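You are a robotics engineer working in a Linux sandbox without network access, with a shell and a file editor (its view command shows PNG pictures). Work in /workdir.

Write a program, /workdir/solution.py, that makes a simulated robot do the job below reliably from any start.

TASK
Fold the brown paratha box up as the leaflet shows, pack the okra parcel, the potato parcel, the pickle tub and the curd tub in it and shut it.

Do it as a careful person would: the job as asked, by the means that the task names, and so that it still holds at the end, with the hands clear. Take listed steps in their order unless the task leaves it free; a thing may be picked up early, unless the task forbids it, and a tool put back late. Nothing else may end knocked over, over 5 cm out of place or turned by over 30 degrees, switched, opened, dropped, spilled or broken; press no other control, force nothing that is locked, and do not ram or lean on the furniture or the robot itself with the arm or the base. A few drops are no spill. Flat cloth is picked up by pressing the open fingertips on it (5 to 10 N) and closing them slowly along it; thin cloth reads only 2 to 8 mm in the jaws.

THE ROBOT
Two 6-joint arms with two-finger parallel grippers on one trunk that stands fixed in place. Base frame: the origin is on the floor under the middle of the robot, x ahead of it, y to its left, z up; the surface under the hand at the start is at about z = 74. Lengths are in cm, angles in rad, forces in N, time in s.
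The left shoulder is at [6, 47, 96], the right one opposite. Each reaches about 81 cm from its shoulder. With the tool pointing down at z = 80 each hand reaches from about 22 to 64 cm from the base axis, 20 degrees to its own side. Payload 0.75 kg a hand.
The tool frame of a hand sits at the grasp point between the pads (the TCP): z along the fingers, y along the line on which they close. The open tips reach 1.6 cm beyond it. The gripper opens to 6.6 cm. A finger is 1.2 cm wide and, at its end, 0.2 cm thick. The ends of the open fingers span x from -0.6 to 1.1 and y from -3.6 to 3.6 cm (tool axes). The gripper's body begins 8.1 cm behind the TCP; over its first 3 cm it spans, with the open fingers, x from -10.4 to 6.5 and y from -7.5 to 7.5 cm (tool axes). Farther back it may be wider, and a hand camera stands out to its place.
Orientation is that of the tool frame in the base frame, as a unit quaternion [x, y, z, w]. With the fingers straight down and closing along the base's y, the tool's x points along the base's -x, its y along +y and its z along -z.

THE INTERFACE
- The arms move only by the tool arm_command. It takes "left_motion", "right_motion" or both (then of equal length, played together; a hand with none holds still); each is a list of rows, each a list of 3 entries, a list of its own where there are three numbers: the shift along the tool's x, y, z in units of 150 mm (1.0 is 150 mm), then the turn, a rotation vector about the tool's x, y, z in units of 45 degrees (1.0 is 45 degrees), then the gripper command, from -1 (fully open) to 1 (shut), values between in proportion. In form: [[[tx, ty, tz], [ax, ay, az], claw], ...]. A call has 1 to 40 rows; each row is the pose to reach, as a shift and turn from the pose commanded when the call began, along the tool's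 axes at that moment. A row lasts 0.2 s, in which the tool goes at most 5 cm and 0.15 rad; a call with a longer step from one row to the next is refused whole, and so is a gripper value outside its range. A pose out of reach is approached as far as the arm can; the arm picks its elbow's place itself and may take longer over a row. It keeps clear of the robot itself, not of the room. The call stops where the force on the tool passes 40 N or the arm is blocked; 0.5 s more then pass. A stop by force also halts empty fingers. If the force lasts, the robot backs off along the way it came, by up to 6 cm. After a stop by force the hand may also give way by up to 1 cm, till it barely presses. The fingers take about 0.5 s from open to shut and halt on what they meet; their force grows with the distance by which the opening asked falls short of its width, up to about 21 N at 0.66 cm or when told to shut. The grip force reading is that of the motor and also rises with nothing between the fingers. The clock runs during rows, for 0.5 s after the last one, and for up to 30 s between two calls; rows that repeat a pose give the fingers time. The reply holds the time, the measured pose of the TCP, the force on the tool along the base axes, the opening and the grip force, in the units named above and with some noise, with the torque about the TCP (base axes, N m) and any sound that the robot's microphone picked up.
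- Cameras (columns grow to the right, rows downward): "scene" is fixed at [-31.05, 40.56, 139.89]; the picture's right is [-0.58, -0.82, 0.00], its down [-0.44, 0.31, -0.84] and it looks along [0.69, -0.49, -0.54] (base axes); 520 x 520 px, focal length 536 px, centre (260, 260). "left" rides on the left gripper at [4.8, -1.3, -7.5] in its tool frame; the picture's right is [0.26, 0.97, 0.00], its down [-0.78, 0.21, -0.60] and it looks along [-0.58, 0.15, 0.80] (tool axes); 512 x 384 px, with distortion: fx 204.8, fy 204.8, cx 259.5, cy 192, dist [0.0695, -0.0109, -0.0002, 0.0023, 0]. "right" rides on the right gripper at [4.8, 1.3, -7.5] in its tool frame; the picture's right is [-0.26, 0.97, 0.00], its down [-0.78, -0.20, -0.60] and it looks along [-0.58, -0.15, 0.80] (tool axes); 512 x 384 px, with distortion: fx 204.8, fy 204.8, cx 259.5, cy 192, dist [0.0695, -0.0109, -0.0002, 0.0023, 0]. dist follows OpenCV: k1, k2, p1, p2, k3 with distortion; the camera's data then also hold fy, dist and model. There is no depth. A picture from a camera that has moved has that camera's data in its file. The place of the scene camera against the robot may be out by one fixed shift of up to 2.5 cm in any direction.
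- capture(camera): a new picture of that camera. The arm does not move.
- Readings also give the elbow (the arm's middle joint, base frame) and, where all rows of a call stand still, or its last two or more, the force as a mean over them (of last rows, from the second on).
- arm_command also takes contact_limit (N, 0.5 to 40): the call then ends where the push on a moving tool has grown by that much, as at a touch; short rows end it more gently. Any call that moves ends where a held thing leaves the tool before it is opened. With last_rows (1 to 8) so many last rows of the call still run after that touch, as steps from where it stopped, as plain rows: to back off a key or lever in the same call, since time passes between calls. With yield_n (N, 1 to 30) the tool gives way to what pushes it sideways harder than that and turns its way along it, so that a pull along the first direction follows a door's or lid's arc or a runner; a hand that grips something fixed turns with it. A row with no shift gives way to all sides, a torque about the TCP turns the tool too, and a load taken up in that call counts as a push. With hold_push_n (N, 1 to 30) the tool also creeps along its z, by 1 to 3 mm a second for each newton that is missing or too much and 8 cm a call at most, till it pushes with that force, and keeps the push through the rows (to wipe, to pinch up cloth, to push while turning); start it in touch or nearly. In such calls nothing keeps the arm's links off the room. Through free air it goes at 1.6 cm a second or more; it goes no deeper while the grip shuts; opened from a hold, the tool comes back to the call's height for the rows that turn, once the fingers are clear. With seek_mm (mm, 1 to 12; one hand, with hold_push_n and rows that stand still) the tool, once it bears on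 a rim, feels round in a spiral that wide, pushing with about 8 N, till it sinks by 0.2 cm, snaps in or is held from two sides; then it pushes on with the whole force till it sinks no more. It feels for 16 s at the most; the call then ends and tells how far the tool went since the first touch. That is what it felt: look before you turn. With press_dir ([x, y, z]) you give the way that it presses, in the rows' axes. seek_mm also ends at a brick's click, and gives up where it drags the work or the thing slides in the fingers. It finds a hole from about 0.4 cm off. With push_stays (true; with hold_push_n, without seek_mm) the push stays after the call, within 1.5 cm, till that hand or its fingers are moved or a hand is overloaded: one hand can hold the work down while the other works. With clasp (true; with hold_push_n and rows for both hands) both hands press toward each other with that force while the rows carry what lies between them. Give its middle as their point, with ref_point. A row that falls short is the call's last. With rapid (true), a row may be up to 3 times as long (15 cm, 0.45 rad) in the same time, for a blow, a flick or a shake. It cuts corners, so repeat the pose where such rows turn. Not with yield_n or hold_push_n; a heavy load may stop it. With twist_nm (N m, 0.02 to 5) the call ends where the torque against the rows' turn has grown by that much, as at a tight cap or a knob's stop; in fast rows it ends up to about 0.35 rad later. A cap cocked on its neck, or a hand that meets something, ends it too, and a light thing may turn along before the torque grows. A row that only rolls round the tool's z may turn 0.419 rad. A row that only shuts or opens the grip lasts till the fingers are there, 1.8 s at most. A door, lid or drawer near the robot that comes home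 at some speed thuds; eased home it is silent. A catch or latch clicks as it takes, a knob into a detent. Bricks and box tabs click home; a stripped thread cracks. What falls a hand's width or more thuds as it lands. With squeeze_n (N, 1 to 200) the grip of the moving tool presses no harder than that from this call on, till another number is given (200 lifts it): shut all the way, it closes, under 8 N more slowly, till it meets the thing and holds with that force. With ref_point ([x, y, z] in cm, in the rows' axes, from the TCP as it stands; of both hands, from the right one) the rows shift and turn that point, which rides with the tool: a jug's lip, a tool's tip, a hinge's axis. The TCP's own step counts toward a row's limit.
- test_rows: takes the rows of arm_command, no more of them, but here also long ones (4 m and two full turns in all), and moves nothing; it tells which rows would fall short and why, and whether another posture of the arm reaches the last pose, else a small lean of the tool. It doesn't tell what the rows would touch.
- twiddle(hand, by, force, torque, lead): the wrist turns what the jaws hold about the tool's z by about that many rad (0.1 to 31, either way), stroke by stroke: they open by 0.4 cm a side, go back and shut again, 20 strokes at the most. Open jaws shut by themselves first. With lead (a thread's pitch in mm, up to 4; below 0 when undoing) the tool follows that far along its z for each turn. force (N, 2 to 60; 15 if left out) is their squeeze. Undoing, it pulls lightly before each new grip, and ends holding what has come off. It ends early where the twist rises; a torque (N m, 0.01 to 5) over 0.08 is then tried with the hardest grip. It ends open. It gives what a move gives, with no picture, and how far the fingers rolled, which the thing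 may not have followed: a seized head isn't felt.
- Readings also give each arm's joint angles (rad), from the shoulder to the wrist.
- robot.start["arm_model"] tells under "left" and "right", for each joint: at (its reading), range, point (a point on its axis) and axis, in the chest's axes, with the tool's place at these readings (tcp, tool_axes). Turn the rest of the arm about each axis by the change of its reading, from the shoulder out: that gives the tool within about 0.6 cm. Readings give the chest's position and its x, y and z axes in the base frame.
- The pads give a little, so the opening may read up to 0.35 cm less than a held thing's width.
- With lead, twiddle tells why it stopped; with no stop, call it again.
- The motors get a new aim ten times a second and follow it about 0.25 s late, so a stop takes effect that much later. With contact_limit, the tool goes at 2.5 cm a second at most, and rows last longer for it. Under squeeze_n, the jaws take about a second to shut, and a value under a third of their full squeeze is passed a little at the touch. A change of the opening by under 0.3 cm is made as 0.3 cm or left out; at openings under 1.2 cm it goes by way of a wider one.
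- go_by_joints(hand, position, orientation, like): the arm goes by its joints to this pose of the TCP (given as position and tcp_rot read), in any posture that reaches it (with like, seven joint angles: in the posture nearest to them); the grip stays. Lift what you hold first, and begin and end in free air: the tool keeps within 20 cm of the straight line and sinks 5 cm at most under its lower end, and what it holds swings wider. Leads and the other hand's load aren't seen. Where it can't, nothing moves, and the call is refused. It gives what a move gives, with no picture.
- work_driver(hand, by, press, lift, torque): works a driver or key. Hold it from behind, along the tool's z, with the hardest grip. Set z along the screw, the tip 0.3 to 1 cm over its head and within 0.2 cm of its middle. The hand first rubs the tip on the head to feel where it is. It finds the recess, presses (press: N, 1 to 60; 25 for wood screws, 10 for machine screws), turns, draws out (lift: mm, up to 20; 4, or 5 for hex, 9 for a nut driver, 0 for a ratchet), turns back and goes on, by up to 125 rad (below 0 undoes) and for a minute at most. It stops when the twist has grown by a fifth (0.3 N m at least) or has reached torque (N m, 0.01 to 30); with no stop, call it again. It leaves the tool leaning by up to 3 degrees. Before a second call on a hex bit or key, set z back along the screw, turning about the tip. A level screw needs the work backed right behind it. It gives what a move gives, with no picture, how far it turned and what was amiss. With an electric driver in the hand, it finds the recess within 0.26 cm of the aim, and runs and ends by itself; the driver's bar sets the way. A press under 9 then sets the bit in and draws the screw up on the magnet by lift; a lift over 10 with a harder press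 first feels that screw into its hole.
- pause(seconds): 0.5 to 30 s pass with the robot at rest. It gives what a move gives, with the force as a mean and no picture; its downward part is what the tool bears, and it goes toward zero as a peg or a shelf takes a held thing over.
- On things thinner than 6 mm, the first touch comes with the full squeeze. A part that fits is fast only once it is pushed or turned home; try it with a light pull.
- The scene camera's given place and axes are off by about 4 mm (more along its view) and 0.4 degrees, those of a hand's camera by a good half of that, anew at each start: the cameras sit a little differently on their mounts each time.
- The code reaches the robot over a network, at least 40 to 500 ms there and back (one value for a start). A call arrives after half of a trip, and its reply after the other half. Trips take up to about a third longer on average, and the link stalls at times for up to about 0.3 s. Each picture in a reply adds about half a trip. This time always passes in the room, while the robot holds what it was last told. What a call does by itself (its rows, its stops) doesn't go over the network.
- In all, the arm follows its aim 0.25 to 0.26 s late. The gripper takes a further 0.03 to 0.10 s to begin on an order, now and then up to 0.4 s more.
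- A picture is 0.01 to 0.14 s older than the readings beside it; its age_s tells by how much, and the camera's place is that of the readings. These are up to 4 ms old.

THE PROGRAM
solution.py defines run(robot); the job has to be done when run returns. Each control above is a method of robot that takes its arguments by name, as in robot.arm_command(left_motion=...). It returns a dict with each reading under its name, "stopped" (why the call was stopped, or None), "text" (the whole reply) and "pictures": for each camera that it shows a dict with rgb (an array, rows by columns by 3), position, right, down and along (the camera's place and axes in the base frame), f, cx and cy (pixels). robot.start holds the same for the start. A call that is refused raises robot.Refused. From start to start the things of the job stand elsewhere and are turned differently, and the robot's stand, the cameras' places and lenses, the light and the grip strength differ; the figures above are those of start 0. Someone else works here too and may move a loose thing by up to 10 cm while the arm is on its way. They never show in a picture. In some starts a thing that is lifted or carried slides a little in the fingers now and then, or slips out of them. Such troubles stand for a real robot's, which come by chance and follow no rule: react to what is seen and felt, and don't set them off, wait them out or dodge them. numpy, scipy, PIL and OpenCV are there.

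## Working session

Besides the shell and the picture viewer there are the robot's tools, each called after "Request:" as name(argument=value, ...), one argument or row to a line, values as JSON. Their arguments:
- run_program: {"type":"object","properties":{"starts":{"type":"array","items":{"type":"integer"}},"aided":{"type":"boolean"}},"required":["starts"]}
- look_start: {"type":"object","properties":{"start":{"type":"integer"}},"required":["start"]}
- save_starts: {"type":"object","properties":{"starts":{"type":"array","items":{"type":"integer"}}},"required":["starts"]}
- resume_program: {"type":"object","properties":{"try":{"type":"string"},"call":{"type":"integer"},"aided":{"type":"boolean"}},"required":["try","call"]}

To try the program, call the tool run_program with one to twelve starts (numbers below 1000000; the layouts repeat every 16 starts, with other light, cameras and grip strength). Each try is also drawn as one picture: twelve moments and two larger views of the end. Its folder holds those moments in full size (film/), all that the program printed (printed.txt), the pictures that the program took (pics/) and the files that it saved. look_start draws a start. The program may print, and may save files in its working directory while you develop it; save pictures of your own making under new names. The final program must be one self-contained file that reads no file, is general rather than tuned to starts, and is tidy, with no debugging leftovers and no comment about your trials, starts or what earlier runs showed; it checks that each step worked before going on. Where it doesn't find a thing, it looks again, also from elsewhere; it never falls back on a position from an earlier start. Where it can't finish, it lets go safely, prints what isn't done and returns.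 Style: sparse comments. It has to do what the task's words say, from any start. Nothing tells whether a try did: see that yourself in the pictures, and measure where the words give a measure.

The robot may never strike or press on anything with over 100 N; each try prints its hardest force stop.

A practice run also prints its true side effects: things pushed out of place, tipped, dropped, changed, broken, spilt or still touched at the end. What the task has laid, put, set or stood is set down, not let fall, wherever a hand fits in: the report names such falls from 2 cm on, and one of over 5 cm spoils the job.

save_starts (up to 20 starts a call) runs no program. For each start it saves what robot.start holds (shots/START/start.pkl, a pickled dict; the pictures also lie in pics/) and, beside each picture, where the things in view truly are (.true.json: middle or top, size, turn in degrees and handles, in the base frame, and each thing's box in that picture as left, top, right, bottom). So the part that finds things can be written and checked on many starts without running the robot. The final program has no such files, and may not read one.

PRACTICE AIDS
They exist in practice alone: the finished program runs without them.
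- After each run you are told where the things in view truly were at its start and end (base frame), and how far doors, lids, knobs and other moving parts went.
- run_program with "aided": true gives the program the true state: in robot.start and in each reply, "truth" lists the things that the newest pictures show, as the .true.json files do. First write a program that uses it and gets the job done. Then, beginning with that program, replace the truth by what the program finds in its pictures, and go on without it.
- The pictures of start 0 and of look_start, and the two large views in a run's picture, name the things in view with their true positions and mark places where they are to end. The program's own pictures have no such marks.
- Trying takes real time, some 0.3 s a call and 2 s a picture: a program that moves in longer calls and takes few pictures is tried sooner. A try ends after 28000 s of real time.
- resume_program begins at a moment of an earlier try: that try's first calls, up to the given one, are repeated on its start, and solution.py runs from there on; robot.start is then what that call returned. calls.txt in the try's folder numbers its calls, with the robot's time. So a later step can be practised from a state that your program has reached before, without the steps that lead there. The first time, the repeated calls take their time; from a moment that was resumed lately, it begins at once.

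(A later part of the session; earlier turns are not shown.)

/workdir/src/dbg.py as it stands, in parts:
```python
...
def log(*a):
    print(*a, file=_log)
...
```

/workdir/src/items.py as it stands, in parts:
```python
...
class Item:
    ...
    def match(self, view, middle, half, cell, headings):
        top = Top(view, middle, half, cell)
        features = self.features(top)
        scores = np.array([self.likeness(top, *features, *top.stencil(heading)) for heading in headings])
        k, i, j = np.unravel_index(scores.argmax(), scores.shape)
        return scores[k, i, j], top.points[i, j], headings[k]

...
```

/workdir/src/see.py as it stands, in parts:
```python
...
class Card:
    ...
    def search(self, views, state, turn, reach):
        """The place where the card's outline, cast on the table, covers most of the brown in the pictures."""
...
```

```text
truly, at the end (base frame, cm): brown paratha box middle [58.0, 7.1, 100.5], turned 96.0 degrees; okra parcel middle [44.7, 30.8, 75.6], turned -138.0 degrees; brown paratha box inside top [57.9, 7.0, 100.6], turned 96.0 degrees; potato parcel middle [39.7, 26.2, 75.6], turned -136.0 degrees; pickle tub middle [53.2, 21.9, 75.8], turned -137.0 degrees; curd tub middle [47.9, 17.0, 75.8], turned -137.0 degrees; brown paratha box left lid wing middle [33.9, -3.7, 95.2], turned to 92.8 degrees (shut 90.0, open 0.0); brown paratha box lid middle [33.8, 3.4, 101.4], turned to -16.0 degrees (shut 90.0, open 0.0); brown paratha box lid flap middle [22.1, 3.4, 100.4], turned to 0.3 degrees (shut 90.0, open 0.0); brown paratha box back wall middle [45.9, 3.9, 101.9], turned to -3.0 degrees (shut 90.0, open 0.0); brown paratha box left back ear middle [49.1, -2.9, 97.2], turned to 68.5 degrees (shut 90.0, open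 0.0); brown paratha box right lid wing middle [32.7, 10.0, 110.5], turned to 0.8 degrees (shut 90.0, open 0.0); brown paratha box right back ear middle [48.0, 6.4, 109.5], turned to 67.4 degrees (shut 90.0, open 0.0); brown paratha box left side middle [59.3, -1.0, 93.5], turned to 71.6 degrees (shut 90.0, open 0.0); brown paratha box right side middle [58.1, 11.0, 110.1], turned to 80.8 degrees (shut 90.0, open 0.0); order tray middle [45.5, 25.0, 74.6], turned -137.0 degrees
truly, parts that move: brown paratha box inner wall turns from 90 (shut) to 0 (open) degrees: -0 at the start, -0 to 151.6 on the way, 83.8 at the end; brown paratha box wall top turns from 90 (shut) to 0 (open) degrees: -0 at the start, -0.8 to 14.4 on the way, 1.3 at the end; brown paratha box right side turns from 90 (shut) to 0 (open) degrees: 0 at the start, 0 to 151.9 on the way, 80.8 at the end; brown paratha box front wall turns from 90 (shut) to 0 (open) degrees: -0 at the start, -0.2 to 92.4 on the way, 48.8 at the end; brown paratha box right front ear turns from 90 (shut) to 0 (open) degrees: -0 at the start, -31.6 to 142.3 on the way, 81.7 at the end; brown paratha box right back ear turns from 90 (shut) to 0 (open) degrees: 0 at the start, -31.6 to 131.8 on the way, 67.4 at the end; brown paratha box left front ear turns from 90 (shut) to 0 (open) degrees: -0 at the start, -5.6 to 126.7 on the way, 75.8 at the end; brown paratha box back wall turns from 90 (shut) to 0 (open) degrees: -0 at the start, -11.5 to 1.4 on the way, -3 at the end

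start 7: the program ran to its end; ended at 1149 s after 791 calls; force stops 2, the hardest at 42 N; side effects: none; picture: runs/065_start7/film.png
truly, at the start (base frame, cm): brown paratha box middle [33.8, -26.0, 74.1], turned 155.0 degrees; okra parcel middle [48.6, 15.2, 75.6], turned 179.0 degrees; brown paratha box inside top [33.8, -26.1, 74.2], turned 155.0 degrees; potato parcel middle [41.8, 15.3, 75.6], turned -179.0 degrees; pickle tub middle [48.7, 2.9, 75.8], turned 180.0 degrees; curd tub middle [41.5, 3.0, 75.8], turned 180.0 degrees; order tray middle [45.2, 10.5, 74.6], turned 180.0 degrees; brown paratha box right front ear middle [28.1, -9.4, 74.1], turned to -0.0 degrees (shut 90.0, open 0.0); brown paratha box front wall middle [39.1, -14.6, 74.1], turned to -0.0 degrees (shut 90.0, open 0.0); brown paratha box wall top middle [40.3, -12.0, 74.1], turned to -0.0 degrees (shut 90.0, open 0.0); brown paratha box right side middle [22.7, -20.9, 74.1], turned to 0.0 degrees (shut 90.0, open 0.0); brown paratha box inner wall middle [41.5, -9.5, 74.1], turned to -0.0 degrees (shut 90.0, open 0.0); brown paratha box left front ear middle [50.2, -19.6, 74.1], turned to -0.0 degrees (shut 90.0, open 0.0); brown paratha box left side middle [44.9, -31.1, 74.1], turned to -0.0 degrees (shut 90.0, open 0.0); brown paratha box right back ear middle [17.5, -32.2, 74.1], turned to 0.0 degrees (shut 90.0, open 0.0); brown paratha box back wall middle [28.5, -37.4, 74.1], turned to -0.0 degrees (shut 90.0, open 0.0)
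truly, at the end (base frame, cm): brown paratha box middle [46.4, -87.5, 74.1], turned 90.0 degrees; okra parcel middle [48.6, 15.2, 75.6], turned 179.0 degrees; brown paratha box inside top [46.3, -87.5, 74.2], turned 90.0 degrees; potato parcel middle [41.8, 15.3, 75.6], turned -179.0 degrees; pickle tub middle [48.7, 2.9, 75.8], turned 180.0 degrees; curd tub middle [41.6, 3.0, 75.8], turned -179.0 degrees; brown paratha box right lid wing middle [21.2, -78.3, 76.2], turned to 87.7 degrees (shut 90.0, open 0.0); brown paratha box right back ear middle [35.5, -80.1, 77.0], turned to 67.1 degrees (shut 90.0, open 0.0); brown paratha box lid middle [21.6, -87.6, 74.1], turned to 0.0 degrees (shut 90.0, open 0.0); brown paratha box back wall middle [33.8, -87.5, 74.1], turned to -0.0 degrees (shut 90.0, open 0.0); brown paratha box lid flap middle [11.2, -87.7, 76.1], turned to 66.8 degrees (shut 90.0, open 0.0); brown paratha box right side middle [46.3, -77.5, 76.7], turned to 81.3 degrees (shut 90.0, open 0.0); brown paratha box left back ear middle [35.8, -95.1, 77.2], turned to 70.3 degrees (shut 90.0, open 0.0); brown paratha box left lid wing middle [21.3, -96.8, 76.2], turned to 91.1 degrees (shut 90.0, open 0.0); okra tiffin tier middle [42.3, 62.5, 76.4], turned -90.0 degrees; brown paratha box right front ear middle [56.5, -80.3, 77.1], turned to 80.5 degrees (shut 90.0, open 0.0)
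truly, parts that move: brown paratha box right front ear turns from 90 (shut) to 0 (open) degrees: -0 at the start, -41.7 to 144.8 on the way, 80.5 at the end; brown paratha box front wall turns from 90 (shut) to 0 (open) degrees: -0 at the start, -1.5 to 92.4 on the way, 46.7 at the end; brown paratha box wall top turns from 90 (shut) to 0 (open) degrees: -0 at the start, -0.4 to 54.9 on the way, 27.4 at the end; brown paratha box right side turns from 90 (shut) to 0 (open) degrees: 0 at the start, 0 to 154.2 on the way, 81.3 at the end; brown paratha box inner wall turns from 90 (shut) to 0 (open) degrees: -0 at the start, -0.1 to 153.5 on the way, 75.3 at the end; brown paratha box left front ear turns from 90 (shut) to 0 (open) degrees: -0 at the start, -6.5 to 123.9 on the way, 77.2 at the end; brown paratha box left side turns from 90 (shut) to 0 (open) degrees: -0 at the start, -0 to 141.5 on the way, 77.6 at the end; brown paratha box right back ear turns from 90 (shut) to 0 (open) degrees: 0 at the start, -41.7 to 130.5 on the way, 67.1 at the end

start 8: the program ran to its end; ended at 1698 s after 1113 calls; force stops 2, the hardest at 42 N; side effects: none; picture: runs/065_start8/film.png
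truly, at the start (base frame, cm): brown paratha box middle [42.5, -11.5, 74.1], turned 164.0 degrees; okra parcel middle [57.1, 20.8, 75.7], turned 146.0 degrees; brown paratha box inside top [42.5, -11.6, 74.2], turned 164.0 degrees; potato parcel middle [51.4, 24.6, 75.7], turned 148.0 degrees; pickle tub middle [50.6, 10.4, 76.0], turned 147.0 degrees; curd tub middle [44.6, 14.4, 76.0], turned 147.0 degrees; brown paratha box right side middle [30.7, -8.2, 74.1], turned to 0.0 degrees (shut 90.0, open 0.0); brown paratha box right front ear middle [34.2, 3.9, 74.1], turned to -0.0 degrees (shut 90.0, open 0.0); order tray middle [51.7, 18.7, 74.8], turned 147.0 degrees; brown paratha box right back ear middle [27.4, -20.3, 74.1], turned to 0.0 degrees (shut 90.0, open 0.0); brown paratha box front wall middle [45.9, 0.6, 74.1], turned to -0.0 degrees (shut 90.0, open 0.0); brown paratha box wall top middle [46.6, 3.3, 74.1], turned to -0.0 degrees (shut 90.0, open 0.0); brown paratha box inner wall middle [47.4, 6.0, 74.1], turned to -0.0 degrees (shut 90.0, open 0.0); brown paratha box back wall middle [39.1, -23.6, 74.1], turned to 0.0 degrees (shut 90.0, open 0.0); brown paratha box left side middle [54.3, -14.8, 74.1], turned to 0.0 degrees (shut 90.0, open 0.0); brown paratha box right lid wing middle [24.8, -32.7, 74.1], turned to 0.0 degrees (shut 90.0, open 0.0)
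truly, at the end (base frame, cm): brown paratha box middle [33.4, -16.3, 74.1], turned -174.0 degrees; okra parcel middle [34.2, -21.4, 75.4], turned -79.0 degrees; brown paratha box inside top [33.4, -16.4, 74.2], turned -174.0 degrees; potato parcel middle [33.8, -16.1, 75.4], turned -86.0 degrees; pickle tub middle [37.2, -11.3, 75.6], turned 124.0 degrees; curd tub middle [29.4, -11.3, 75.6], turned 130.0 degrees; brown paratha box lid flap middle [37.1, -50.1, 81.8], turned to 60.5 degrees (shut 90.0, open 0.0); brown paratha box right lid wing middle [24.8, -42.1, 77.0], turned to 1.2 degrees (shut 90.0, open 0.0); brown paratha box lid middle [36.0, -40.5, 76.9], turned to 16.7 degrees (shut 90.0, open 0.0); brown paratha box left lid wing middle [45.2, -39.3, 79.0], turned to 89.5 degrees (shut 90.0, open 0.0); brown paratha box right back ear middle [27.6, -26.7, 76.7], turned to 89.5 degrees (shut 90.0, open 0.0); brown paratha box back wall middle [34.7, -28.8, 74.1], turned to 0.0 degrees (shut 90.0, open 0.0); brown paratha box left back ear middle [41.6, -25.9, 76.8], turned to 74.2 degrees (shut 90.0, open 0.0); brown paratha box right side middle [23.8, -17.3, 76.7], turned to 88.5 degrees (shut 90.0, open 0.0); brown paratha box left side middle [43.1, -15.2, 76.7], turned to 86.2 degrees (shut 90.0, open 0.0); brown paratha box right front ear middle [25.6, -7.1, 76.8], turned to 85.1 degrees (shut 90.0, open 0.0)
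truly, parts that move: brown paratha box right side turns from 90 (shut) to 0 (open) degrees: 0 at the start, 0 to 158.2 on the way, 88.5 at the end; brown paratha box right front ear turns from 90 (shut) to 0 (open) degrees: -0 at the start, -65.9 to 141.2 on the way, 85.1 at the end; brown paratha box right back ear turns from 90 (shut) to 0 (open) degrees: 0 at the start, -66.3 to 172 on the way, 89.5 at the end; brown paratha box front wall turns from 90 (shut) to 0 (open) degrees: -0 at the start, -0.2 to 90.6 on the way, 36.8 at the end; brown paratha box wall top turns from 90 (shut) to 0 (open) degrees: -0 at the start, -0.9 to 88.7 on the way, 43.6 at the end; brown paratha box inner wall turns from 90 (shut) to 0 (open) degrees: -0 at the start, -0.2 to 149.7 on the way, 74.2 at the end; brown paratha box back wall turns from 90 (shut) to 0 (open) degrees: 0 at the start, -4 to 17.6 on the way, 0 at the end; brown paratha box left side turns from 90 (shut) to 0 (open) degrees: 0 at the start, 0 to 152.4 on the way, 86.2 at the end

start 9: the program ran to its end; ended at 251 s after 120 calls; force stops 0; side effects: none; picture: runs/065_start9/film.png
truly, at the start (base frame, cm): brown paratha box middle [27.0, -28.3, 74.1], turned 167.0 degrees; okra parcel middle [51.3, 7.6, 75.6], turned 110.0 degrees; brown paratha box inside top [27.0, -28.4, 74.2], turned 167.0 degrees; potato parcel middle [48.8, 13.9, 75.6], turned 112.0 degrees; pickle tub middle [39.9, 2.9, 75.8], turned 111.0 degrees; curd tub middle [37.3, 9.6, 75.8], turned 111.0 degrees; order tray middle [45.6, 9.0, 74.6], turned 111.0 degrees; brown paratha box wall top middle [30.6, -13.3, 74.1], turned to -0.0 degrees (shut 90.0, open 0.0); brown paratha box front wall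 middle [29.9, -16.1, 74.1], turned to -0.0 degrees (shut 90.0, open 0.0); brown paratha box inner wall middle [31.2, -10.6, 74.1], turned to -0.0 degrees (shut 90.0, open 0.0); brown paratha box left front ear middle [41.8, -18.8, 74.1], turned to -0.0 degrees (shut 90.0, open 0.0); brown paratha box left side middle [38.9, -31.1, 74.1], turned to 0.0 degrees (shut 90.0, open 0.0); brown paratha box back wall middle [24.1, -40.5, 74.1], turned to -0.0 degrees (shut 90.0, open 0.0); brown paratha box left back ear middle [35.9, -43.3, 74.1], turned to 0.0 degrees (shut 90.0, open 0.0); leaflet middle [64.8, -31.6, 87.3], turned -88.0 degrees
truly, at the end (base frame, cm): brown paratha box middle [27.0, -28.3, 74.1], turned 167.0 degrees; okra parcel middle [51.3, 7.6, 75.6], turned 110.0 degrees; brown paratha box inside top [27.0, -28.4, 74.2], turned 167.0 degrees; potato parcel middle [48.8, 13.9, 75.6], turned 112.0 degrees; pickle tub middle [39.9, 2.9, 75.8], turned 111.0 degrees; curd tub middle [37.3, 9.6, 75.8], turned 111.0 degrees; brown paratha box inner wall middle [31.2, -10.6, 74.1], turned to -0.0 degrees (shut 90.0, open 0.0); brown paratha box wall top middle [30.6, -13.3, 74.1], turned to -0.0 degrees (shut 90.0, open 0.0); brown paratha box front wall middle [29.9, -16.1, 74.1], turned to -0.0 degrees (shut 90.0, open 0.0); brown paratha box right front ear middle [18.1, -13.1, 74.1], turned to -0.0 degrees (shut 90.0, open 0.0); brown paratha box left front ear middle [41.8, -18.8, 74.1], turned to -0.0 degrees (shut 90.0, open 0.0); brown paratha box left lid wing middle [32.2, -55.4, 74.1], turned to 0.0 degrees (shut 90.0, open 0.0); brown paratha box lid middle [21.2, -52.4, 74.1], turned to 0.0 degrees (shut 90.0, open 0.0); brown paratha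 box left back ear middle [35.9, -43.3, 74.1], turned to 0.0 degrees (shut 90.0, open 0.0); brown paratha box right side middle [15.1, -25.4, 74.1], turned to -0.0 degrees (shut 90.0, open 0.0); brown paratha box left side middle [38.9, -31.1, 74.1], turned to 0.0 degrees (shut 90.0, open 0.0)
truly, parts that move: brown paratha box wall top turns from 90 (shut) to 0 (open) degrees: -0 at the start, -0 to -0 on the way, -0 at the end; brown paratha box front wall turns from 90 (shut) to 0 (open) degrees: -0 at the start, -0 to -0 on the way, -0 at the end; brown paratha box inner wall turns from 90 (shut) to 0 (open) degrees: -0 at the start, -0 to -0 on the way, -0 at the end; brown paratha box left front ear turns from 90 (shut) to 0 (open) degrees: -0 at the start, -0 to -0 on the way, -0 at the end; brown paratha box left side turns from 90 (shut) to 0 (open) degrees: 0 at the start, 0 to 0 on the way, 0 at the end; brown paratha box back wall turns from 90 (shut) to 0 (open) degrees: -0 at the start, -0 to -0 on the way, -0 at the end; brown paratha box left back ear turns from 90 (shut) to 0 (open) degrees: 0 at the start, 0 to 0 on the way, 0 at the end; brown paratha box left lid wing turns from 90 (shut) to 0 (open) degrees: 0 at the start, 0 to 0 on the way, 0 at the end

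start 10: the program ran to its end; ended at 1579 s after 1072 calls; force stops 9, the hardest at 53 N; side effects: none; picture: runs/065_start10/film.png
truly, at the start (base frame, cm): brown paratha box middle [33.2, -27.6, 74.1], turned 152.0 degrees; okra parcel middle [41.5, 15.9, 75.6], turned -102.0 degrees; brown paratha box inside top [33.1, -27.7, 74.2], turned 152.0 degrees; potato parcel middle [40.1, 9.2, 75.6], turned -100.0 degrees; pickle tub middle [53.6, 13.6, 75.8], turned -101.0 degrees; curd tub middle [52.1, 6.6, 75.8], turned -101.0 degrees; order tray middle [45.5, 11.6, 74.6], turned -101.0 degrees; brown paratha box front wall middle [39.0, -16.5, 74.1], turned to -0.0 degrees (shut 90.0, open 0.0); brown paratha box wall top middle [40.4, -14.0, 74.1], turned to -0.0 degrees (shut 90.0, open 0.0); brown paratha box inner wall middle [41.7, -11.5, 74.1], turned to -0.0 degrees (shut 90.0, open 0.0); brown paratha box right front ear middle [28.3, -10.7, 74.1], turned to -0.0 degrees (shut 90.0, open 0.0); brown paratha box right side middle [22.4, -21.9, 74.1], turned to 0.0 degrees (shut 90.0, open 0.0); brown paratha box left front ear middle [49.8, -22.1, 74.1], turned to -0.0 degrees (shut 90.0, open 0.0); brown paratha box left side middle [43.9, -33.3, 74.1], turned to 0.0 degrees (shut 90.0, open 0.0); brown paratha box back wall middle [27.3, -38.7, 74.1], turned to -0.0 degrees (shut 90.0, open 0.0); leaflet middle [64.9, -34.0, 87.3], turned -104.0 degrees
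truly, at the end (base frame, cm): brown paratha box middle [33.3, -27.8, 74.1], turned -176.0 degrees; okra parcel middle [34.0, -33.9, 75.4], turned 94.0 degrees; brown paratha box inside top [33.3, -27.9, 74.2], turned -176.0 degrees; potato parcel middle [33.2, -28.0, 75.4], turned 92.0 degrees; pickle tub middle [37.0, -22.3, 75.6], turned -117.0 degrees; curd tub middle [29.4, -23.1, 75.6], turned -115.0 degrees; brown paratha box inner wall middle [32.5, -15.4, 79.3], turned to 77.2 degrees (shut 90.0, open 0.0); brown paratha box wall top middle [32.4, -13.5, 77.4], turned to 25.9 degrees (shut 90.0, open 0.0); brown paratha box right front ear middle [25.7, -18.0, 76.9], turned to 79.9 degrees (shut 90.0, open 0.0); brown paratha box left front ear middle [40.1, -16.7, 77.2], turned to 71.5 degrees (shut 90.0, open 0.0); brown paratha box front wall middle [32.6, -15.7, 75.7], turned to 36.7 degrees (shut 90.0, open 0.0); brown paratha box right side middle [23.5, -28.4, 76.7], turned to 84.6 degrees (shut 90.0, open 0.0); brown paratha box left side middle [43.4, -27.1, 76.7], turned to 77.9 degrees (shut 90.0, open 0.0); brown paratha box right back ear middle [26.7, -38.9, 76.9], turned to 69.3 degrees (shut 90.0, open 0.0); brown paratha box left back ear middle [41.6, -38.2, 77.1], turned to 64.4 degrees (shut 90.0, open 0.0); brown paratha box back wall middle [34.1, -40.3, 74.1], turned to 0.0 degrees (shut 90.0, open 0.0)
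truly, parts that move: brown paratha box front wall turns from 90 (shut) to 0 (open) degrees: -0 at the start, -0.8 to 90.6 on the way, 36.7 at the end; brown paratha box wall top turns from 90 (shut) to 0 (open) degrees: -0 at the start, -1.5 to 54.5 on the way, 25.9 at the end; brown paratha box inner wall turns from 90 (shut) to 0 (open) degrees: -0 at the start, -0.1 to 152.7 on the way, 77.2 at the end; brown paratha box right front ear turns from 90 (shut) to 0 (open) degrees: -0 at the start, -74.6 to 138.8 on the way, 79.9 at the end; brown paratha box right side turns from 90 (shut) to 0 (open) degrees: 0 at the start, -0.1 to 162.7 on the way, 84.6 at the end; brown paratha box left front ear turns from 90 (shut) to 0 (open) degrees: -0 at the start, -29 to 130.6 on the way, 71.5 at the end; brown paratha box left side turns from 90 (shut) to 0 (open) degrees: 0 at the start, 0 to 151.3 on the way, 77.9 at the end; brown paratha box back wall turns from 90 (shut) to 0 (open) degrees: -0 at the start, -0.9 to 0.6 on the way, 0 at the end

start 11: the program ran to its end; ended at 840 s after 581 calls; force stops 2, the hardest at 40 N; side effects: order box lid is still touched; picture: runs/065_start11/film.png
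truly, at the start (base frame, cm): brown paratha box middle [41.9, -17.5, 74.1], turned -179.0 degrees; okra parcel middle [46.7, 21.5, 75.6], turned 119.0 degrees; brown paratha box inside top [41.9, -17.7, 74.2], turned -179.0 degrees; potato parcel middle [43.3, 27.4, 75.6], turned 121.0 degrees; pickle tub middle [36.1, 15.2, 75.8], turned 120.0 degrees; curd tub middle [32.5, 21.5, 75.8], turned 120.0 degrees; brown paratha box front wall middle [41.7, -5.0, 74.1], turned to -0.0 degrees (shut 90.0, open 0.0); brown paratha box wall top middle [41.6, -2.1, 74.1], turned to -0.0 degrees (shut 90.0, open 0.0); brown paratha box right side middle [29.7, -17.7, 74.1], turned to 0.0 degrees (shut 90.0, open 0.0); brown paratha box right front ear middle [29.5, -5.1, 74.1], turned to -0.0 degrees (shut 90.0, open 0.0); brown paratha box inner wall middle [41.6, 0.7, 74.1], turned to -0.0 degrees (shut 90.0, open 0.0); brown paratha box left side middle [54.1, -17.4, 74.1], turned to 0.0 degrees (shut 90.0, open 0.0); brown paratha box left front ear middle [53.8, -4.7, 74.1], turned to -0.0 degrees (shut 90.0, open 0.0); brown paratha box back wall middle [42.1, -30.1, 74.1], turned to -0.0 degrees (shut 90.0, open 0.0); brown paratha box right back ear middle [29.9, -30.2, 74.1], turned to 0.0 degrees (shut 90.0, open 0.0); brown paratha box left back ear middle [54.2, -29.9, 74.1], turned to 0.0 degrees (shut 90.0, open 0.0)
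truly, at the end (base frame, cm): brown paratha box middle [64.4, 0.1, 102.3], turned 91.0 degrees; okra parcel middle [46.7, 21.5, 75.6], turned 119.0 degrees; brown paratha box inside top [64.3, 0.0, 102.4], turned 91.0 degrees; potato parcel middle [43.3, 27.4, 75.6], turned 121.0 degrees; pickle tub middle [36.1, 15.2, 75.8], turned 120.0 degrees; curd tub middle [32.5, 21.5, 75.8], turned 120.0 degrees; brown paratha box left lid wing middle [39.2, -6.9, 95.5], turned to 86.6 degrees (shut 90.0, open 0.0); brown paratha box lid middle [39.7, 0.3, 101.9], turned to -4.1 degrees (shut 90.0, open 0.0); brown paratha box left back ear middle [53.6, -6.6, 98.2], turned to 63.9 degrees (shut 90.0, open 0.0); brown paratha box lid flap middle [27.9, 0.9, 101.3], turned to 0.6 degrees (shut 90.0, open 0.0); brown paratha box back wall middle [51.8, -0.2, 102.4], turned to -2.2 degrees (shut 90.0, open 0.0); brown paratha box right lid wing middle [39.2, 7.0, 111.1], turned to 0.7 degrees (shut 90.0, open 0.0); brown paratha box right back ear middle [53.7, 1.8, 109.7], turned to 69.7 degrees (shut 90.0, open 0.0); brown paratha box left side middle [64.6, -7.7, 96.1], turned to 89.0 degrees (shut 90.0, open 0.0); brown paratha box right side middle [64.4, 3.7, 111.7], turned to 89.0 degrees (shut 90.0, open 0.0); order tray middle [40.8, 22.1, 74.6], turned 120.0 degrees
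truly, parts that move: brown paratha box front wall turns from 90 (shut) to 0 (open) degrees: -0 at the start, -2 to 92.8 on the way, 89.5 at the end; brown paratha box wall top turns from 90 (shut) to 0 (open) degrees: -0 at the start, -0.9 to 87.6 on the way, 86.2 at the end; brown paratha box right side turns from 90 (shut) to 0 (open) degrees: 0 at the start, -0.2 to 152.3 on the way, 89 at the end; brown paratha box right front ear turns from 90 (shut) to 0 (open) degrees: -0 at the start, -33.4 to 137.6 on the way, 89.6 at the end; brown paratha box inner wall turns from 90 (shut) to 0 (open) degrees: -0 at the start, -0.1 to 143.4 on the way, 93 at the end; brown paratha box left side turns from 90 (shut) to 0 (open) degrees: 0 at the start, 0 to 146.7 on the way, 89 at the end; brown paratha box left front ear turns from 90 (shut) to 0 (open) degrees: -0 at the start, -18.7 to 129.9 on the way, 89.6 at the end; brown paratha box back wall turns from 90 (shut) to 0 (open) degrees: -0 at the start, -3 to 4.2 on the way, -2.2 at the end

start 13: the program ran to its end; ended at 1432 s after 854 calls; force stops 5, the hardest at 49 N; side effects: order box lid is still touched; picture: runs/065_start13/film.png
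truly, at the start (base frame, cm): brown paratha box middle [39.3, -15.7, 74.1], turned -170.0 degrees; okra parcel middle [36.0, 13.5, 75.7], turned -9.0 degrees; brown paratha box inside top [39.3, -15.8, 74.2], turned -170.0 degrees; potato parcel middle [42.7, 12.6, 75.7], turned -7.0 degrees; pickle tub middle [37.4, 25.7, 75.8], turned -8.0 degrees; curd tub middle [44.6, 24.8, 75.8], turned -8.0 degrees; brown paratha box right front ear middle [25.2, -5.2, 74.1], turned to -0.0 degrees (shut 90.0, open 0.0); brown paratha box front wall middle [37.2, -3.3, 74.1], turned to 0.1 degrees (shut 90.0, open 0.0); brown paratha box right side middle [27.2, -17.7, 74.1], turned to -0.0 degrees (shut 90.0, open 0.0); brown paratha box wall top middle [36.7, -0.5, 74.1], turned to -0.1 degrees (shut 90.0, open 0.0); order tray middle [40.0, 17.8, 74.8], turned -8.0 degrees; brown paratha box inner wall middle [36.3, 2.3, 74.1], turned to -0.1 degrees (shut 90.0, open 0.0); brown paratha box left front ear middle [49.2, -1.2, 74.1], turned to -0.0 degrees (shut 90.0, open 0.0); brown paratha box right back ear middle [29.3, -30.0, 74.1], turned to -0.0 degrees (shut 90.0, open 0.0); brown paratha box left side middle [51.3, -13.7, 74.1], turned to 0.0 degrees (shut 90.0, open 0.0); brown paratha box back wall middle [41.4, -28.1, 74.1], turned to 0.0 degrees (shut 90.0, open 0.0)
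truly, at the end (base frame, cm): brown paratha box middle [60.5, -68.9, 103.9], turned 70.0 degrees; okra parcel middle [36.0, 13.6, 75.6], turned -9.0 degrees; brown paratha box inside top [60.4, -68.8, 103.9], turned 70.0 degrees; potato parcel middle [42.7, 12.7, 75.6], turned -7.0 degrees; pickle tub middle [37.4, 25.8, 75.8], turned -8.0 degrees; curd tub middle [44.5, 24.8, 75.8], turned -8.0 degrees; brown paratha box right lid wing middle [36.7, -61.8, 93.8], turned to 98.8 degrees (shut 90.0, open 0.0); brown paratha box lid middle [36.0, -66.8, 101.4], turned to -5.3 degrees (shut 90.0, open 0.0); brown paratha box lid flap middle [25.4, -64.9, 100.7], turned to 62.2 degrees (shut 90.0, open 0.0); brown paratha box left lid wing middle [34.4, -68.0, 110.5], turned to 94.8 degrees (shut 90.0, open 0.0); brown paratha box back wall middle [48.1, -67.2, 102.9], turned to -2.8 degrees (shut 90.0, open 0.0); brown paratha box right back ear middle [51.1, -62.3, 97.3], turned to 67.5 degrees (shut 90.0, open 0.0); brown paratha box left back ear middle [49.4, -67.2, 111.0], turned to 69.3 degrees (shut 90.0, open 0.0); brown paratha box right side middle [62.0, -63.1, 95.7], turned to 85.5 degrees (shut 90.0, open 0.0); brown paratha box left side middle [59.6, -70.0, 114.1], turned to 81.7 degrees (shut 90.0, open 0.0); order tray middle [40.0, 17.9, 74.6], turned -8.0 degrees
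truly, parts that move: brown paratha box right front ear turns from 90 (shut) to 0 (open) degrees: -0 at the start, -71.4 to 144.1 on the way, 84.1 at the end; brown paratha box front wall turns from 90 (shut) to 0 (open) degrees: 0.1 at the start, -0.2 to 90.8 on the way, 48.2 at the end; brown paratha box right side turns from 90 (shut) to 0 (open) degrees: -0 at the start, -0 to 161.4 on the way, 85.5 at the end; brown paratha box wall top turns from 90 (shut) to 0 (open) degrees: -0.1 at the start, -0.2 to 55 on the way, 27.6 at the end; brown paratha box inner wall turns from 90 (shut) to 0 (open) degrees: -0.1 at the start, -0.2 to 155.3 on the way, 81.1 at the end; brown paratha box left front ear turns from 90 (shut) to 0 (open) degrees: -0 at the start, -24.6 to 128.2 on the way, 81.1 at the end; brown paratha box right back ear turns from 90 (shut) to 0 (open) degrees: -0 at the start, -71.7 to 128.4 on the way, 67.5 at the end; brown paratha box left side turns from 90 (shut) to 0 (open) degrees: 0 at the start, 0 to 149.1 on the way, 81.7 at the end
```

```bash
cd /workdir/runs; for s in 0 2 3 4 5 6 7 8 9 10 11 13; do echo "== $s: $(grep -E '^(CK|FAIL)' 065_start$s/log.txt | sed -E 's/^CK ([0-9]+) call ([0-9]+) t ([0-9]+) real [0-9]+ next.*/[\1:\2]/; s/^FAIL [0-9]+ (\w+) Trouble\(.(.{0,22}).*/X \1(\2)/' | tr '\n' ' ')"; done; grep -h '^CK' 065_start4/log.txt | tail -1
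```

```text
== 0: [1:40] [2:176] [3:274] [4:334] [5:365] [6:457] [7:666] [8:685] [9:720] [10:874] X shut(could not shut the lid) [11:883] 
== 2: [1:40] [2:169] [3:228] [4:286] [5:317] X roll(could not roll the fro) [6:473] [7:736] X back_ears(could not set the back) [8:789] X back_wall(could not raise the ba) [9:833] [10:967] [11:1019] 
== 3: [1:40] [2:233] X ears(could not turn in the ) [3:311] X inner_wall(could not fold the inn) [4:434] X front_wall(time is up')) [5:564] X roll(there is no place for ) [6:593] X lid_flaps(there is no place for ) [7:751] X back_ears(there is no place for ) [8:763] X back_wall(there is no place for ) [9:787] [10:908] [11:988] 
== 4: [1:40] X sides(time is up')) [2:235] [3:295] [4:372] [5:403] [6:467] X lid_flaps(could not fold the lef) [7:652] [8:688] X back_wall(time is up')) [9:754] [10:938] 
== 5: [1:40] [2:172] [3:251] [4:315] [5:349] X roll(could not roll the fro) [6:484] [7:703] X back_ears(could not set the back) [8:764] X back_wall(could not raise the ba) [9:815] X pack(could not pack the cur) [10:985] X shut(could not shut the lid) [11:1041] 
== 6: [1:40] [2:238] [3:325] [4:397] [5:428] X roll(could not roll the fro) [6:552] X lid_flaps(the box was lost from ) [7:636] X back_ears(there is no place for ) [8:636] X back_wall(there is no place for ) [9:636] X pack(there is no place for ) [10:636] X shut(there is no place for ) [11:636] 
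== 7: [1:40] [2:171] [3:233] [4:324] [5:354] X roll(could not roll the fro) [6:536] X lid_flaps(the box was lost from ) [7:754] X back_ears(the box was lost from ) [8:762] X back_wall(the box was lost from ) [9:770] X pack(the box was lost from ) [10:778] X shut(the box was lost from ) [11:791] 
== 8: [1:40] [2:223] [3:286] [4:347] [5:378] [6:574] X lid_flaps(could not fold the rig) [7:816] [8:843] [9:882] [10:1071] X shut(the box was lost from ) [11:1113] 
== 9: X survey(the hand cameras did n) 
== 10: [1:40] [2:161] [3:219] [4:313] [5:332] X roll(could not roll the fro) [6:480] [7:649] X back_ears(could not set the back) [8:694] X back_wall(could not raise the ba) [9:758] [10:1013] X shut(could not shut the lid) [11:1072] 
== 11: [1:40] [2:178] [3:241] [4:315] [5:346] [6:461] X lid_flaps(the box was lost from ) [7:581] X back_ears(there is no place for ) [8:581] X back_wall(there is no place for ) [9:581] X pack(there is no place for ) [10:581] X shut(there is no place for ) [11:581] 
== 13: [1:40] [2:249] [3:320] [4:388] [5:419] X roll(time is up')) [6:623] X lid_flaps(the box was lost from ) [7:822] X back_ears(the box was lost from ) [8:830] X back_wall(the box was lost from ) [9:838] X pack(the box was lost from ) [10:846] X shut(the box was lost from ) [11:854] 
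CK 10 call 938 t 1900 real 2958 next shut
```

```bash
cd /workdir/src; cat > ph.py <<'EOF'
#!/usr/bin/env python3
"""ph.py run starts step(ck number) [regex]: event lines of one step"""
import sys,re,glob
run=int(sys.argv[1]); k=int(sys.argv[3]); pat=sys.argv[4] if len(sys.argv)>4 else "^[A-Z]"
ds=sorted(glob.glob("/workdir/runs/%03d_start*"%run),key=lambda d:int(d.split("start")[1]))
for d in ds:
    s=d.split("start")[1]
    if sys.argv[2]!="all" and s not in sys.argv[2].split(","): continue
    ck=0; print("==",s)
    for l in open(d+"/log.txt"):
        if l.startswith("CK"): ck=int(l.split()[1]); continue
        l=re.sub(r"  +"," ",l.strip()).replace("[ ","[").replace(" ]","]")
        if ck==k and re.search(pat,l):
            if l.startswith("BALK"): l="BALK "+l.split()[1]+" "+" ".join(re.findall(r"line (\d+, in \w+)",l))+" "+(re.findall(r"'\s*((?:self|if|shop|rig)[^']{0,50})",l)+[""])[0]
            if l.startswith("SEE"): l=re.sub(r"share (\S+) \[.*?\] \S+ err",r"\1",l)
            print(l[:int(sys.argv[5]) if len(sys.argv)>5 else 170])
EOF
chmod +x ph.py; cat > folds.py <<'EOF'
#!/usr/bin/env python3
"""folds.py run starts step: one line per fold stroke"""
import sys,re,glob
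run=int(sys.argv[1]); ks=[int(k) for k in sys.argv[3].split(",")]
for d in sorted(glob.glob("/workdir/runs/%03d_start*"%run),key=lambda d:int(d.split("start")[1])):
    s=d.split("start")[1]
    if sys.argv[2]!="all" and s not in sys.argv[2].split(","): continue
    ck=0; out=[]; cur=None; L=open(d+"/log.txt").read().split("\n")
    for i,l in enumerate(L):
        if l.startswith("CK"): ck=int(l.split()[1])
        if ck not in ks: continue
        if l.startswith("BALK"): out.append("BALK"+l.split()[1])
        m=re.match(r"TAKE (\d+) (.*) rest (\d+) inside (\S+) depth (\S+) skew (\S+)",l)
        if m:
            sh="".join(w[0] for w in m[2].split()); 
            ang=lambda l:float((re.findall(r" %s=(-?\d+)(?: |$)"%sh,l)+["0"])[0])
            r0=ang(L[i-1]); peak=0; to="-"
            for j in range(i+1,len(L)):
                if L[j].startswith("BEND"): to=L[j].split()[-1]
                if L[j][:1].isdigit(): peak=max(peak,ang(L[j])); last=ang(L[j])
                if re.match("SEE|BALK|TAKE|CK",L[j]): break
            out.append("%s@%s[k%s i%s d%s] %s/%.0f>%s/%.0f>%.0f"%(sh,m[1],m[6],m[4],m[5],m[3],r0,to,peak,last))
    print("==",s," | ".join(out))
EOF
chmod +x folds.py; ./folds.py 65 all 1
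```

```text
== 0 ls@54[k0 i1.2 d0.19] 0/0>39/38>19 | ls@67[k0 i1.3 d1.46] 16/19>70/70>33 | ls@79[k0 i2.1 d2.91] 33/32>90/100>49 | ls@95[k0 i2.9 d3.88] 47/49>158/162>91 | rs@125[k0 i1.0 d0.27] 0/0>15/12>2 | rs@137[k0 i0.8 d0.24] 0/2>51/48>21 | rs@152[k0 i1.8 d2.16] 23/21>71/70>33 | rs@164[k0 i2.2 d2.89] 33/33>156/150>83
== 2 ls@52[k20 i1.2 d0.17] 0/0>51/50>22 | ls@64[k20 i1.8 d1.93] 22/21>82/68>33 | ls@77[k20 i2.5 d3.04] 36/28>159/148>83 | rs@111[k0 i1.0 d0.09] 0/0>15/13>0 | rs@125[k0 i0.9 d0.10] 0/0>15/14>5 | rs@135[k0 i0.9 d0.12] 0/6>51/56>25 | rs@145[k0 i1.9 d2.16] 25/24>85/93>47 | rs@156[k0 i2.9 d3.68] 45/47>159/162>92
== 3 ls@53[k20 i1.2 d0.14] 0/0>15/13>4 | ls@65[k20 i1.2 d0.23] 0/4>51/53>22 | ls@76[k20 i1.9 d1.95] 22/21>85/68>32 | ls@89[k20 i2.5 d3.06] 36/29>156/146>79 | ls@118[k0 i2.9 d5.07] 75/79>159/165>93 | rs@147[k0 i0.8 d0.15] 0/0>15/13>0 | rs@160[k0 i0.9 d0.16] 0/0>15/14>0 | rs@170[k0 i0.8 d0.16] 0/0>0/0>0 | rs@183[k10 i0.8 d0.14] 0/0>27/26>7 | rs@198[k10 i1.1 d0.79] 7/8>52/54>24 | rs@209[k10 i1.7 d2.21] 25/24>67/73>34 | rs@220[k10 i2.2 d2.83] 32/30>158/151>84
== 4 ls@52[k10 i1.0 d0.23] 0/0>15/12>5 | ls@63[k0 i1.1 d0.34] 0/5>51/51>23 | ls@76[k0 i2.0 d2.10] 22/21>88/69>35 | ls@101[k0 i2.9 d3.57] 42/33>156/148>82 | rs@135[k0 i0.9 d0.10] 0/0>0/0>0 | rs@148[k0 i0.9 d0.18] 0/0>15/13>5 | rs@163[k0 i1.0 d0.18] 0/5>51/50>21 | rs@173[k0 i1.7 d2.18] 24/21>69/70>34 | rs@183[k0 i2.3 d2.92] 33/34>132/146>81 | rs@198[k0 i3.3 d5.19] 78/81>156/161>93 | BALK235
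== 5 rs@53[k0 i1.2 d0.09] 0/0>15/1>1 | rs@64[k-10 i1.2 d0.12] 0/1>39/47>19 | rs@77[k-10 i1.2 d1.51] 16/16>55/61>28 | rs@89[k-20 i1.7 d2.38] 27/28>69/76>36 | rs@99[k-20 i2.4 d2.96] 34/29>157/150>81 | ls@132[k0 i1.0 d0.14] 0/0>51/46>20 | ls@148[k0 i1.5 d1.90] 21/20>75/58>26 | ls@160[k0 i2.4 d2.71] 31/24>157/154>82
== 6 ls@51[k0 i0.8 d0.40] 0/0>51/47>18 | ls@67[k0 i1.7 d2.14] 21/18>81/71>33 | BALK73 | ls@92[k0 i2.9 d5.26] 86/12>158/21>21 | ls@120[k0 i2.9 d3.40] 40/22>55/34>30 | ls@132[k0 i2.7 d3.40] 38/26>74/60>30 | ls@145[k10 i2.5 d3.35] 38/27>62/51>30 | ls@156[k0 i2.6 d3.31] 36/27>159/141>76 | rs@189[k0 i1.1 d0.30] 0/0>39/37>18 | rs@201[k0 i1.3 d1.66] 16/18>70/70>32 | rs@212[k0 i1.9 d2.89] 32/32>86/95>47 | rs@227[k0 i2.6 d3.88] 45/47>156/152>83
== 7 ls@52[k0 i1.1 d0.35] 0/0>27/23>11 | ls@64[k0 i1.1 d1.08] 8/11>65/59>27 | ls@77[k0 i2.2 d2.70] 29/24>158/142>78 | rs@110[k0 i0.9 d0.23] 0/0>0/1>1 | rs@122[k0 i1.0 d0.28] 0/1>51/48>20 | rs@134[k0 i1.8 d1.96] 21/18>69/68>32 | rs@147[k0 i2.0 d2.82] 32/32>89/97>47 | rs@160[k0 i2.9 d3.85] 46/47>157/154>84
== 8 ls@52[k0 i1.2 d0.27] 0/0>15/12>4 | ls@65[k0 i1.2 d0.25] 0/4>51/52>22 | ls@77[k0 i1.8 d2.07] 22/22>70/71>35 | ls@94[k0 i2.2 d3.02] 35/32>158/152>85 | rs@130[k0 i0.7 d0.16] 0/0>0/0>0 | rs@144[k0 i1.0 d0.16] 0/0>0/0>0 | rs@158[k-10 i0.8 d0.16] 0/0>27/26>7 | rs@171[k-10 i1.1 d0.98] 8/7>53/55>24 | rs@184[k-10 i1.6 d2.19] 25/23>67/67>32 | rs@197[k0 i2.1 d2.71] 31/31>91/100>52 | rs@210[k0 i3.0 d4.00] 49/52>157/158>90
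== 9 
== 10 ls@52[k0 i1.2 d0.19] 0/0>51/46>15 | ls@64[k0 i1.9 d1.89] 21/14>72/65>30 | ls@77[k0 i2.2 d2.83] 32/30>158/151>82 | rs@110[k0 i1.1 d0.06] 0/0>27/27>13 | rs@125[k0 i0.8 d0.79] 8/13>59/63>28 | rs@136[k0 i1.8 d2.39] 28/28>82/94>46 | rs@149[k0 i2.7 d3.54] 44/46>158/163>90
== 11 ls@52[k0 i1.2 d0.31] 0/0>0/0>0 | ls@66[k0 i1.1 d0.31] 0/0>39/36>17 | ls@79[k0 i1.3 d1.44] 14/16>71/62>29 | ls@90[k0 i2.3 d3.00] 33/28>159/147>81 | rs@123[k0 i1.1 d0.12] 0/0>27/26>10 | rs@137[k0 i0.9 d0.89] 8/10>59/56>25 | BALK142 | rs@151[k0 i2.0 d2.41] 27/24>75/74>36 | rs@166[k0 i2.2 d2.94] 34/35>157/152>82
== 13 ls@51[k0 i0.9 d0.25] 0/0>15/12>5 | ls@65[k0 i1.1 d0.24] 0/5>51/53>23 | ls@79[k0 i1.8 d1.99] 21/23>84/81>40 | ls@124[k0 i2.7 d3.73] 45/37>159/149>83 | rs@155[k0 i1.0 d0.12] 0/0>15/13>0 | rs@167[k0 i0.8 d0.10] 0/0>0/0>0 | rs@180[k0 i0.9 d0.13] 0/0>0/0>0 | rs@191[k0 i1.0 d0.14] 0/0>15/14>4 | rs@202[k-10 i1.1 d0.14] 0/4>51/49>21 | rs@212[k-10 i1.8 d2.04] 23/19>59/61>29 | rs@222[k-10 i2.1 d2.52] 29/28>89/98>51 | rs@235[k-10 i3.2 d3.94] 49/51>157/161>93
```

```bash
cd /workdir/src; ./lg.py 65 2 101 140 rs | cut -c1-150; ./lg.py 65 13 157 183 rs | cut -c1-150
```

```text
101 r1 -11.7,2.4,2.1 e-0.0,0.1,-0.1 F2,-0,2 g6.48/0  | 39.5,-32.1 0 
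102 r1 -11.7,2.4,2.0 e-0.1,0.0,-0.1 F0,0,-3 g6.48/0  | 39.5,-32.1 0 
103 r1 -11.5,2.4,2.1 e0.1,0.0,-0.0 F3,2,-3 g6.48/0  | 39.5,-32.1 0 
104 r2 -11.5,2.4,1.6 e0.0,0.0,-0.0 F-1,-0,7 g6.49/0  | 39.5,-32.1 0 
105 r2 -11.5,2.4,1.6 e0.0,0.0,-0.0 F0,1,17 g6.47/0  | 39.5,-32.1 0 
106 r1 -11.5,2.3,1.5 e0.0,0.0,-0.1 F-0,0,20 g6.44/0  | 39.5,-32.1 0 
107 r1 -11.5,2.4,1.5 e0.0,0.0,-0.1 F0,2,18 g6.43/0  | 39.5,-32.1 0 
108 r1 -11.5,2.4,1.5 e0.0,0.0,-0.1 F-0,1,13 g6.43/0  | 39.5,-32.1 0 
109 r1 -11.5,2.4,1.5 e-0.0,0.0,-0.2 F0,0,12 g6.43/0  | 39.5,-32.1 0 
110 r1 -11.5,2.3,1.5 e-0.0,-0.0,-0.1 F-1,1,14 g6.49/0  | 39.5,-32.1 0 
111 r3 -11.3,2.3,1.5 e0.0,-0.1,-0.2 F-0,1,15 g6.12/9  | 39.4,-32.1 0 
TAKE 111 right side rest 0 inside 1.0 depth 0.09 skew 0
112 r5 -10.9,2.3,2.1 e0.1,-0.1,-0.2 F-5,-1,23 g6.07/8  | 39.4,-32.1 0 rs=13
113 r4 -10.2,2.3,2.4 e0.3,-0.1,-0.2 F-0,0,21 g5.36/0  | 39.4,-32.1 0 
BEND 113 to 15
114 r13 -10.2,2.3,15.6 e0.2,-0.1,0.1 F0,0,-3 g6.56/0  | 39.5,-32.1 0 
SEE 115 r share 0.99 [ 39.82 -32.17] -0 err [ 0.32 -0.07] -0.0 rs=-1/0
PLAN 115 fold the right side here (0, 2) slack 2.0 room 3.7
116 r5 -11.5,2.4,2.3 e-0.0,0.1,0.2 F0,-1,2 g6.56/0  | 39.5,-32.1 0 
117 r1 -11.4,2.6,2.1 e0.2,0.3,-0.0 F-1,-0,1 g6.56/0  | 39.5,-32.1 0 
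118 r1 -11.6,2.2,2.1 e-0.1,-0.2,-0.1 F2,2,-3 g6.56/0  | 39.5,-32.1 0 
119 r1 -11.7,2.2,2.0 e-0.1,-0.1,-0.1 F2,3,-2 g6.56/0  | 39.5,-32.1 0 
120 r2 -11.6,2.2,1.5 e-0.1,-0.1,-0.1 F-2,0,11 g6.57/1  | 39.5,-32.1 0 
121 r2 -11.6,2.2,1.5 e-0.1,-0.1,-0.1 F1,1,20 g6.54/0  | 39.5,-32.1 0 
122 r1 -11.6,2.2,1.5 e-0.1,-0.1,-0.1 F0,0,21 g6.51/0  | 39.5,-32.1 0 
123 r1 -11.6,2.2,1.5 e-0.1,-0.1,-0.1 F-4,-0,21 g6.51/0  | 39.5,-32.1 0 
124 r1 -11.6,2.2,1.5 e-0.1,-0.1,-0.1 F-5,0,20 g6.53/0  | 39.5,-32.1 0 
125 r3 -11.4,2.2,1.5 e-0.0,-0.1,-0.1 F-0,1,22 g6.0/9  | 39.5,-32.1 0 
TAKE 125 right side rest 0 inside 0.9 depth 0.10 skew 0
126 r5 -11.0,2.2,2.1 e0.1,-0.2,-0.1 F-4,-2,28 g5.94/10  | 39.5,-32.1 0 rs=14
127 r4 -10.1,2.2,2.4 e0.4,-0.2,-0.2 F0,0,21 g5.07/0  | 39.4,-32.1 0 rs=5
BEND 127 to 15
128 r15 -10.4,2.3,15.2 e-0.1,-0.1,-0.3 F-1,1,-3 g6.56/0  | 39.5,-32.1 0 rs=5
SEE 129 r share 0.98 [ 39.74 -32.12] 0 err [ 0.24 -0.02] 0.1 rs=1/5
PLAN 129 fold the right side here (0, -2) slack 1.5 room 3.7
130 r5 -11.7,-1.9,2.0 e-0.1,-0.3,-0.2 F1,-0,2 g6.56/0  | 39.5,-32.1 0 rs=5
131 r1 -11.7,-1.6,2.1 e-0.1,0.1,-0.1 F-1,-1,-4 g6.56/0  | 39.5,-32.1 0 rs=5
132 r2 -11.6,-1.5,1.5 e0.0,0.1,-0.1 F-4,-3,8 g6.59/0  | 39.5,-32.1 0 rs=5
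133 r2 -11.6,-1.5,1.5 e0.0,0.1,-0.1 F-2,-2,18 g6.56/0  | 39.5,-32.1 0 rs=5
134 r1 -11.6,-1.5,1.5 e0.0,0.1,-0.1 F-1,1,16 g6.53/0  | 39.5,-32.1 0 rs=5
135 r3 -11.3,-1.3,1.5 e0.0,0.1,-0.1 F-3,-2,18 g6.05/9  | 39.3,-32.1 1 rs=6
TAKE 135 right side rest 0 inside 0.9 depth 0.12 skew 0
136 r5 -10.9,-1.3,2.1 e0.1,0.1,-0.1 F-3,-1,21 g5.98/8  | 39.3,-32.1 1 rs=20
137 r4 -10.3,-1.5,2.5 e0.1,0.1,-0.1 F-4,-0,24 g5.87/10  | 39.3,-32.1 0 rs=32
138 r4 -9.8,-1.5,2.9 e0.1,0.1,-0.1 F-6,-0,29 g5.73/8  | 39.3,-32.1 0 rs=44
139 r4 -9.2,-1.5,3.1 e0.1,0.1,-0.2 F-5,-1,26 g5.43/8  | 39.3,-32.1 0 rs=56
BEND 139 to 51
140 r19 -12.9,-1.5,15.7 e-0.0,0.1,0.2 F-0,1,-2 g6.54/0  | 39.4,-32.1 0 rs=25
157 r4 -10.0,2.7,2.4 e0.4,-0.1,-0.3 F-0,0,21 g5.2/0  | 39.4,-18.8 -1 
BEND 157 to 15
158 r14 -10.1,2.5,15.5 e0.2,-0.4,-0.1 F0,1,-3 g6.5/0  | 39.5,-18.8 -1 
SEE 159 r share 1.00 [ 39.89 -18.36] -1 err [0.39 0.44] -0.2 lbe=-0/-7 rs=-2/0
PLAN 159 fold the right side here (0, -2) slack 2.0 room 2.5
160 r5 -11.4,-1.1,2.3 e0.1,-0.0,0.2 F0,1,2 g6.5/0  | 39.5,-18.8 -1 
161 r1 -11.5,-1.0,2.1 e-0.0,0.1,-0.0 F-1,-2,2 g6.5/0  | 39.5,-18.8 -1 
162 r2 -11.5,-1.0,1.5 e-0.0,0.1,-0.1 F-3,-4,8 g6.53/1  | 39.5,-18.8 -1 
163 r2 -11.5,-1.0,1.5 e-0.0,0.1,-0.1 F-1,-3,21 g6.5/0  | 39.5,-18.8 -1 
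164 r1 -11.5,-1.0,1.5 e-0.1,0.1,-0.1 F-1,-2,20 g6.46/0  | 39.5,-18.8 -1 
165 r1 -11.4,-1.0,1.5 e-0.1,0.1,-0.1 F-1,-1,19 g6.46/0  | 39.5,-18.8 -1 
166 r1 -11.5,-1.0,1.5 e-0.1,0.1,-0.1 F-2,-2,17 g6.51/0  | 39.5,-18.8 -1 
167 r3 -11.1,-1.0,1.5 e0.1,0.1,-0.1 F1,0,21 g5.98/10  | 39.4,-18.8 -1 
TAKE 167 right side rest 0 inside 0.8 depth 0.10 skew 0
168 r5 -10.3,-1.0,2.0 e0.5,0.1,-0.2 F-2,-1,22 g5.09/0  | 39.4,-18.8 -1 
BEND 168 to 0
169 r13 -10.4,-1.2,15.4 e-0.0,-0.1,-0.1 F1,-0,-3 g6.54/0  | 39.6,-18.8 -1 
SEE 170 r share 1.00 [ 40.04 -18.36] -1 err [0.44 0.44] -0.1 lbe=-0/-7 rs=-3/0
PLAN 170 fold the right side here (0, 2) slack 2.0 room 2.5
171 r5 -11.3,3.3,2.2 e0.1,0.4,0.1 F-0,-2,2 g6.54/0  | 39.6,-18.8 -1 
172 r1 -11.6,2.7,2.0 e-0.2,-0.2,-0.1 F-0,1,1 g6.54/0  | 39.6,-18.8 -1 
173 r1 -11.4,2.7,1.9 e0.0,-0.2,-0.2 F1,1,-3 g6.54/0  | 39.6,-18.8 -1 
174 r1 -11.6,2.7,1.9 e-0.2,-0.2,-0.2 F0,-0,-3 g6.54/0  | 39.6,-18.8 -1 
175 r2 -11.5,2.9,1.5 e-0.1,0.0,-0.1 F-1,-3,5 g6.54/0  | 39.6,-18.8 -1 
176 r2 -11.5,2.9,1.5 e-0.1,0.0,-0.1 F-0,-1,15 g6.54/0  | 39.6,-18.8 -1 
177 r1 -11.5,2.9,1.5 e-0.1,0.0,-0.1 F0,-2,18 g6.53/0  | 39.6,-18.8 -1 
178 r1 -11.4,2.9,1.5 e-0.1,0.0,-0.1 F1,1,14 g6.53/0  | 39.6,-18.8 -1 
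179 r1 -11.5,2.9,1.5 e-0.1,0.0,-0.1 F-1,-1,15 g6.56/1  | 39.6,-18.8 -1 
180 r3 -11.2,2.8,1.5 e-0.0,-0.0,-0.2 F-0,-0,17 g6.05/9  | 39.5,-18.8 -1 
TAKE 180 right side rest 0 inside 0.9 depth 0.13 skew 0
181 r5 -10.5,2.8,2.0 e0.3,-0.0,-0.2 F0,2,20 g5.39/0  | 39.5,-18.8 -1 
BEND 181 to 0
182 r10 -10.2,2.7,15.5 e-0.0,-0.2,-0.1 F1,1,-3 g6.48/0  | 39.6,-18.8 -1 
SEE 183 r share 1.00 [ 40.02 -18.42] -1 err [0.42 0.38] -0.3 lbe=-0/-7 rs=-3/0
PLAN 183 fold the right side here (0, -5) slack 2.0 room 2.5
```

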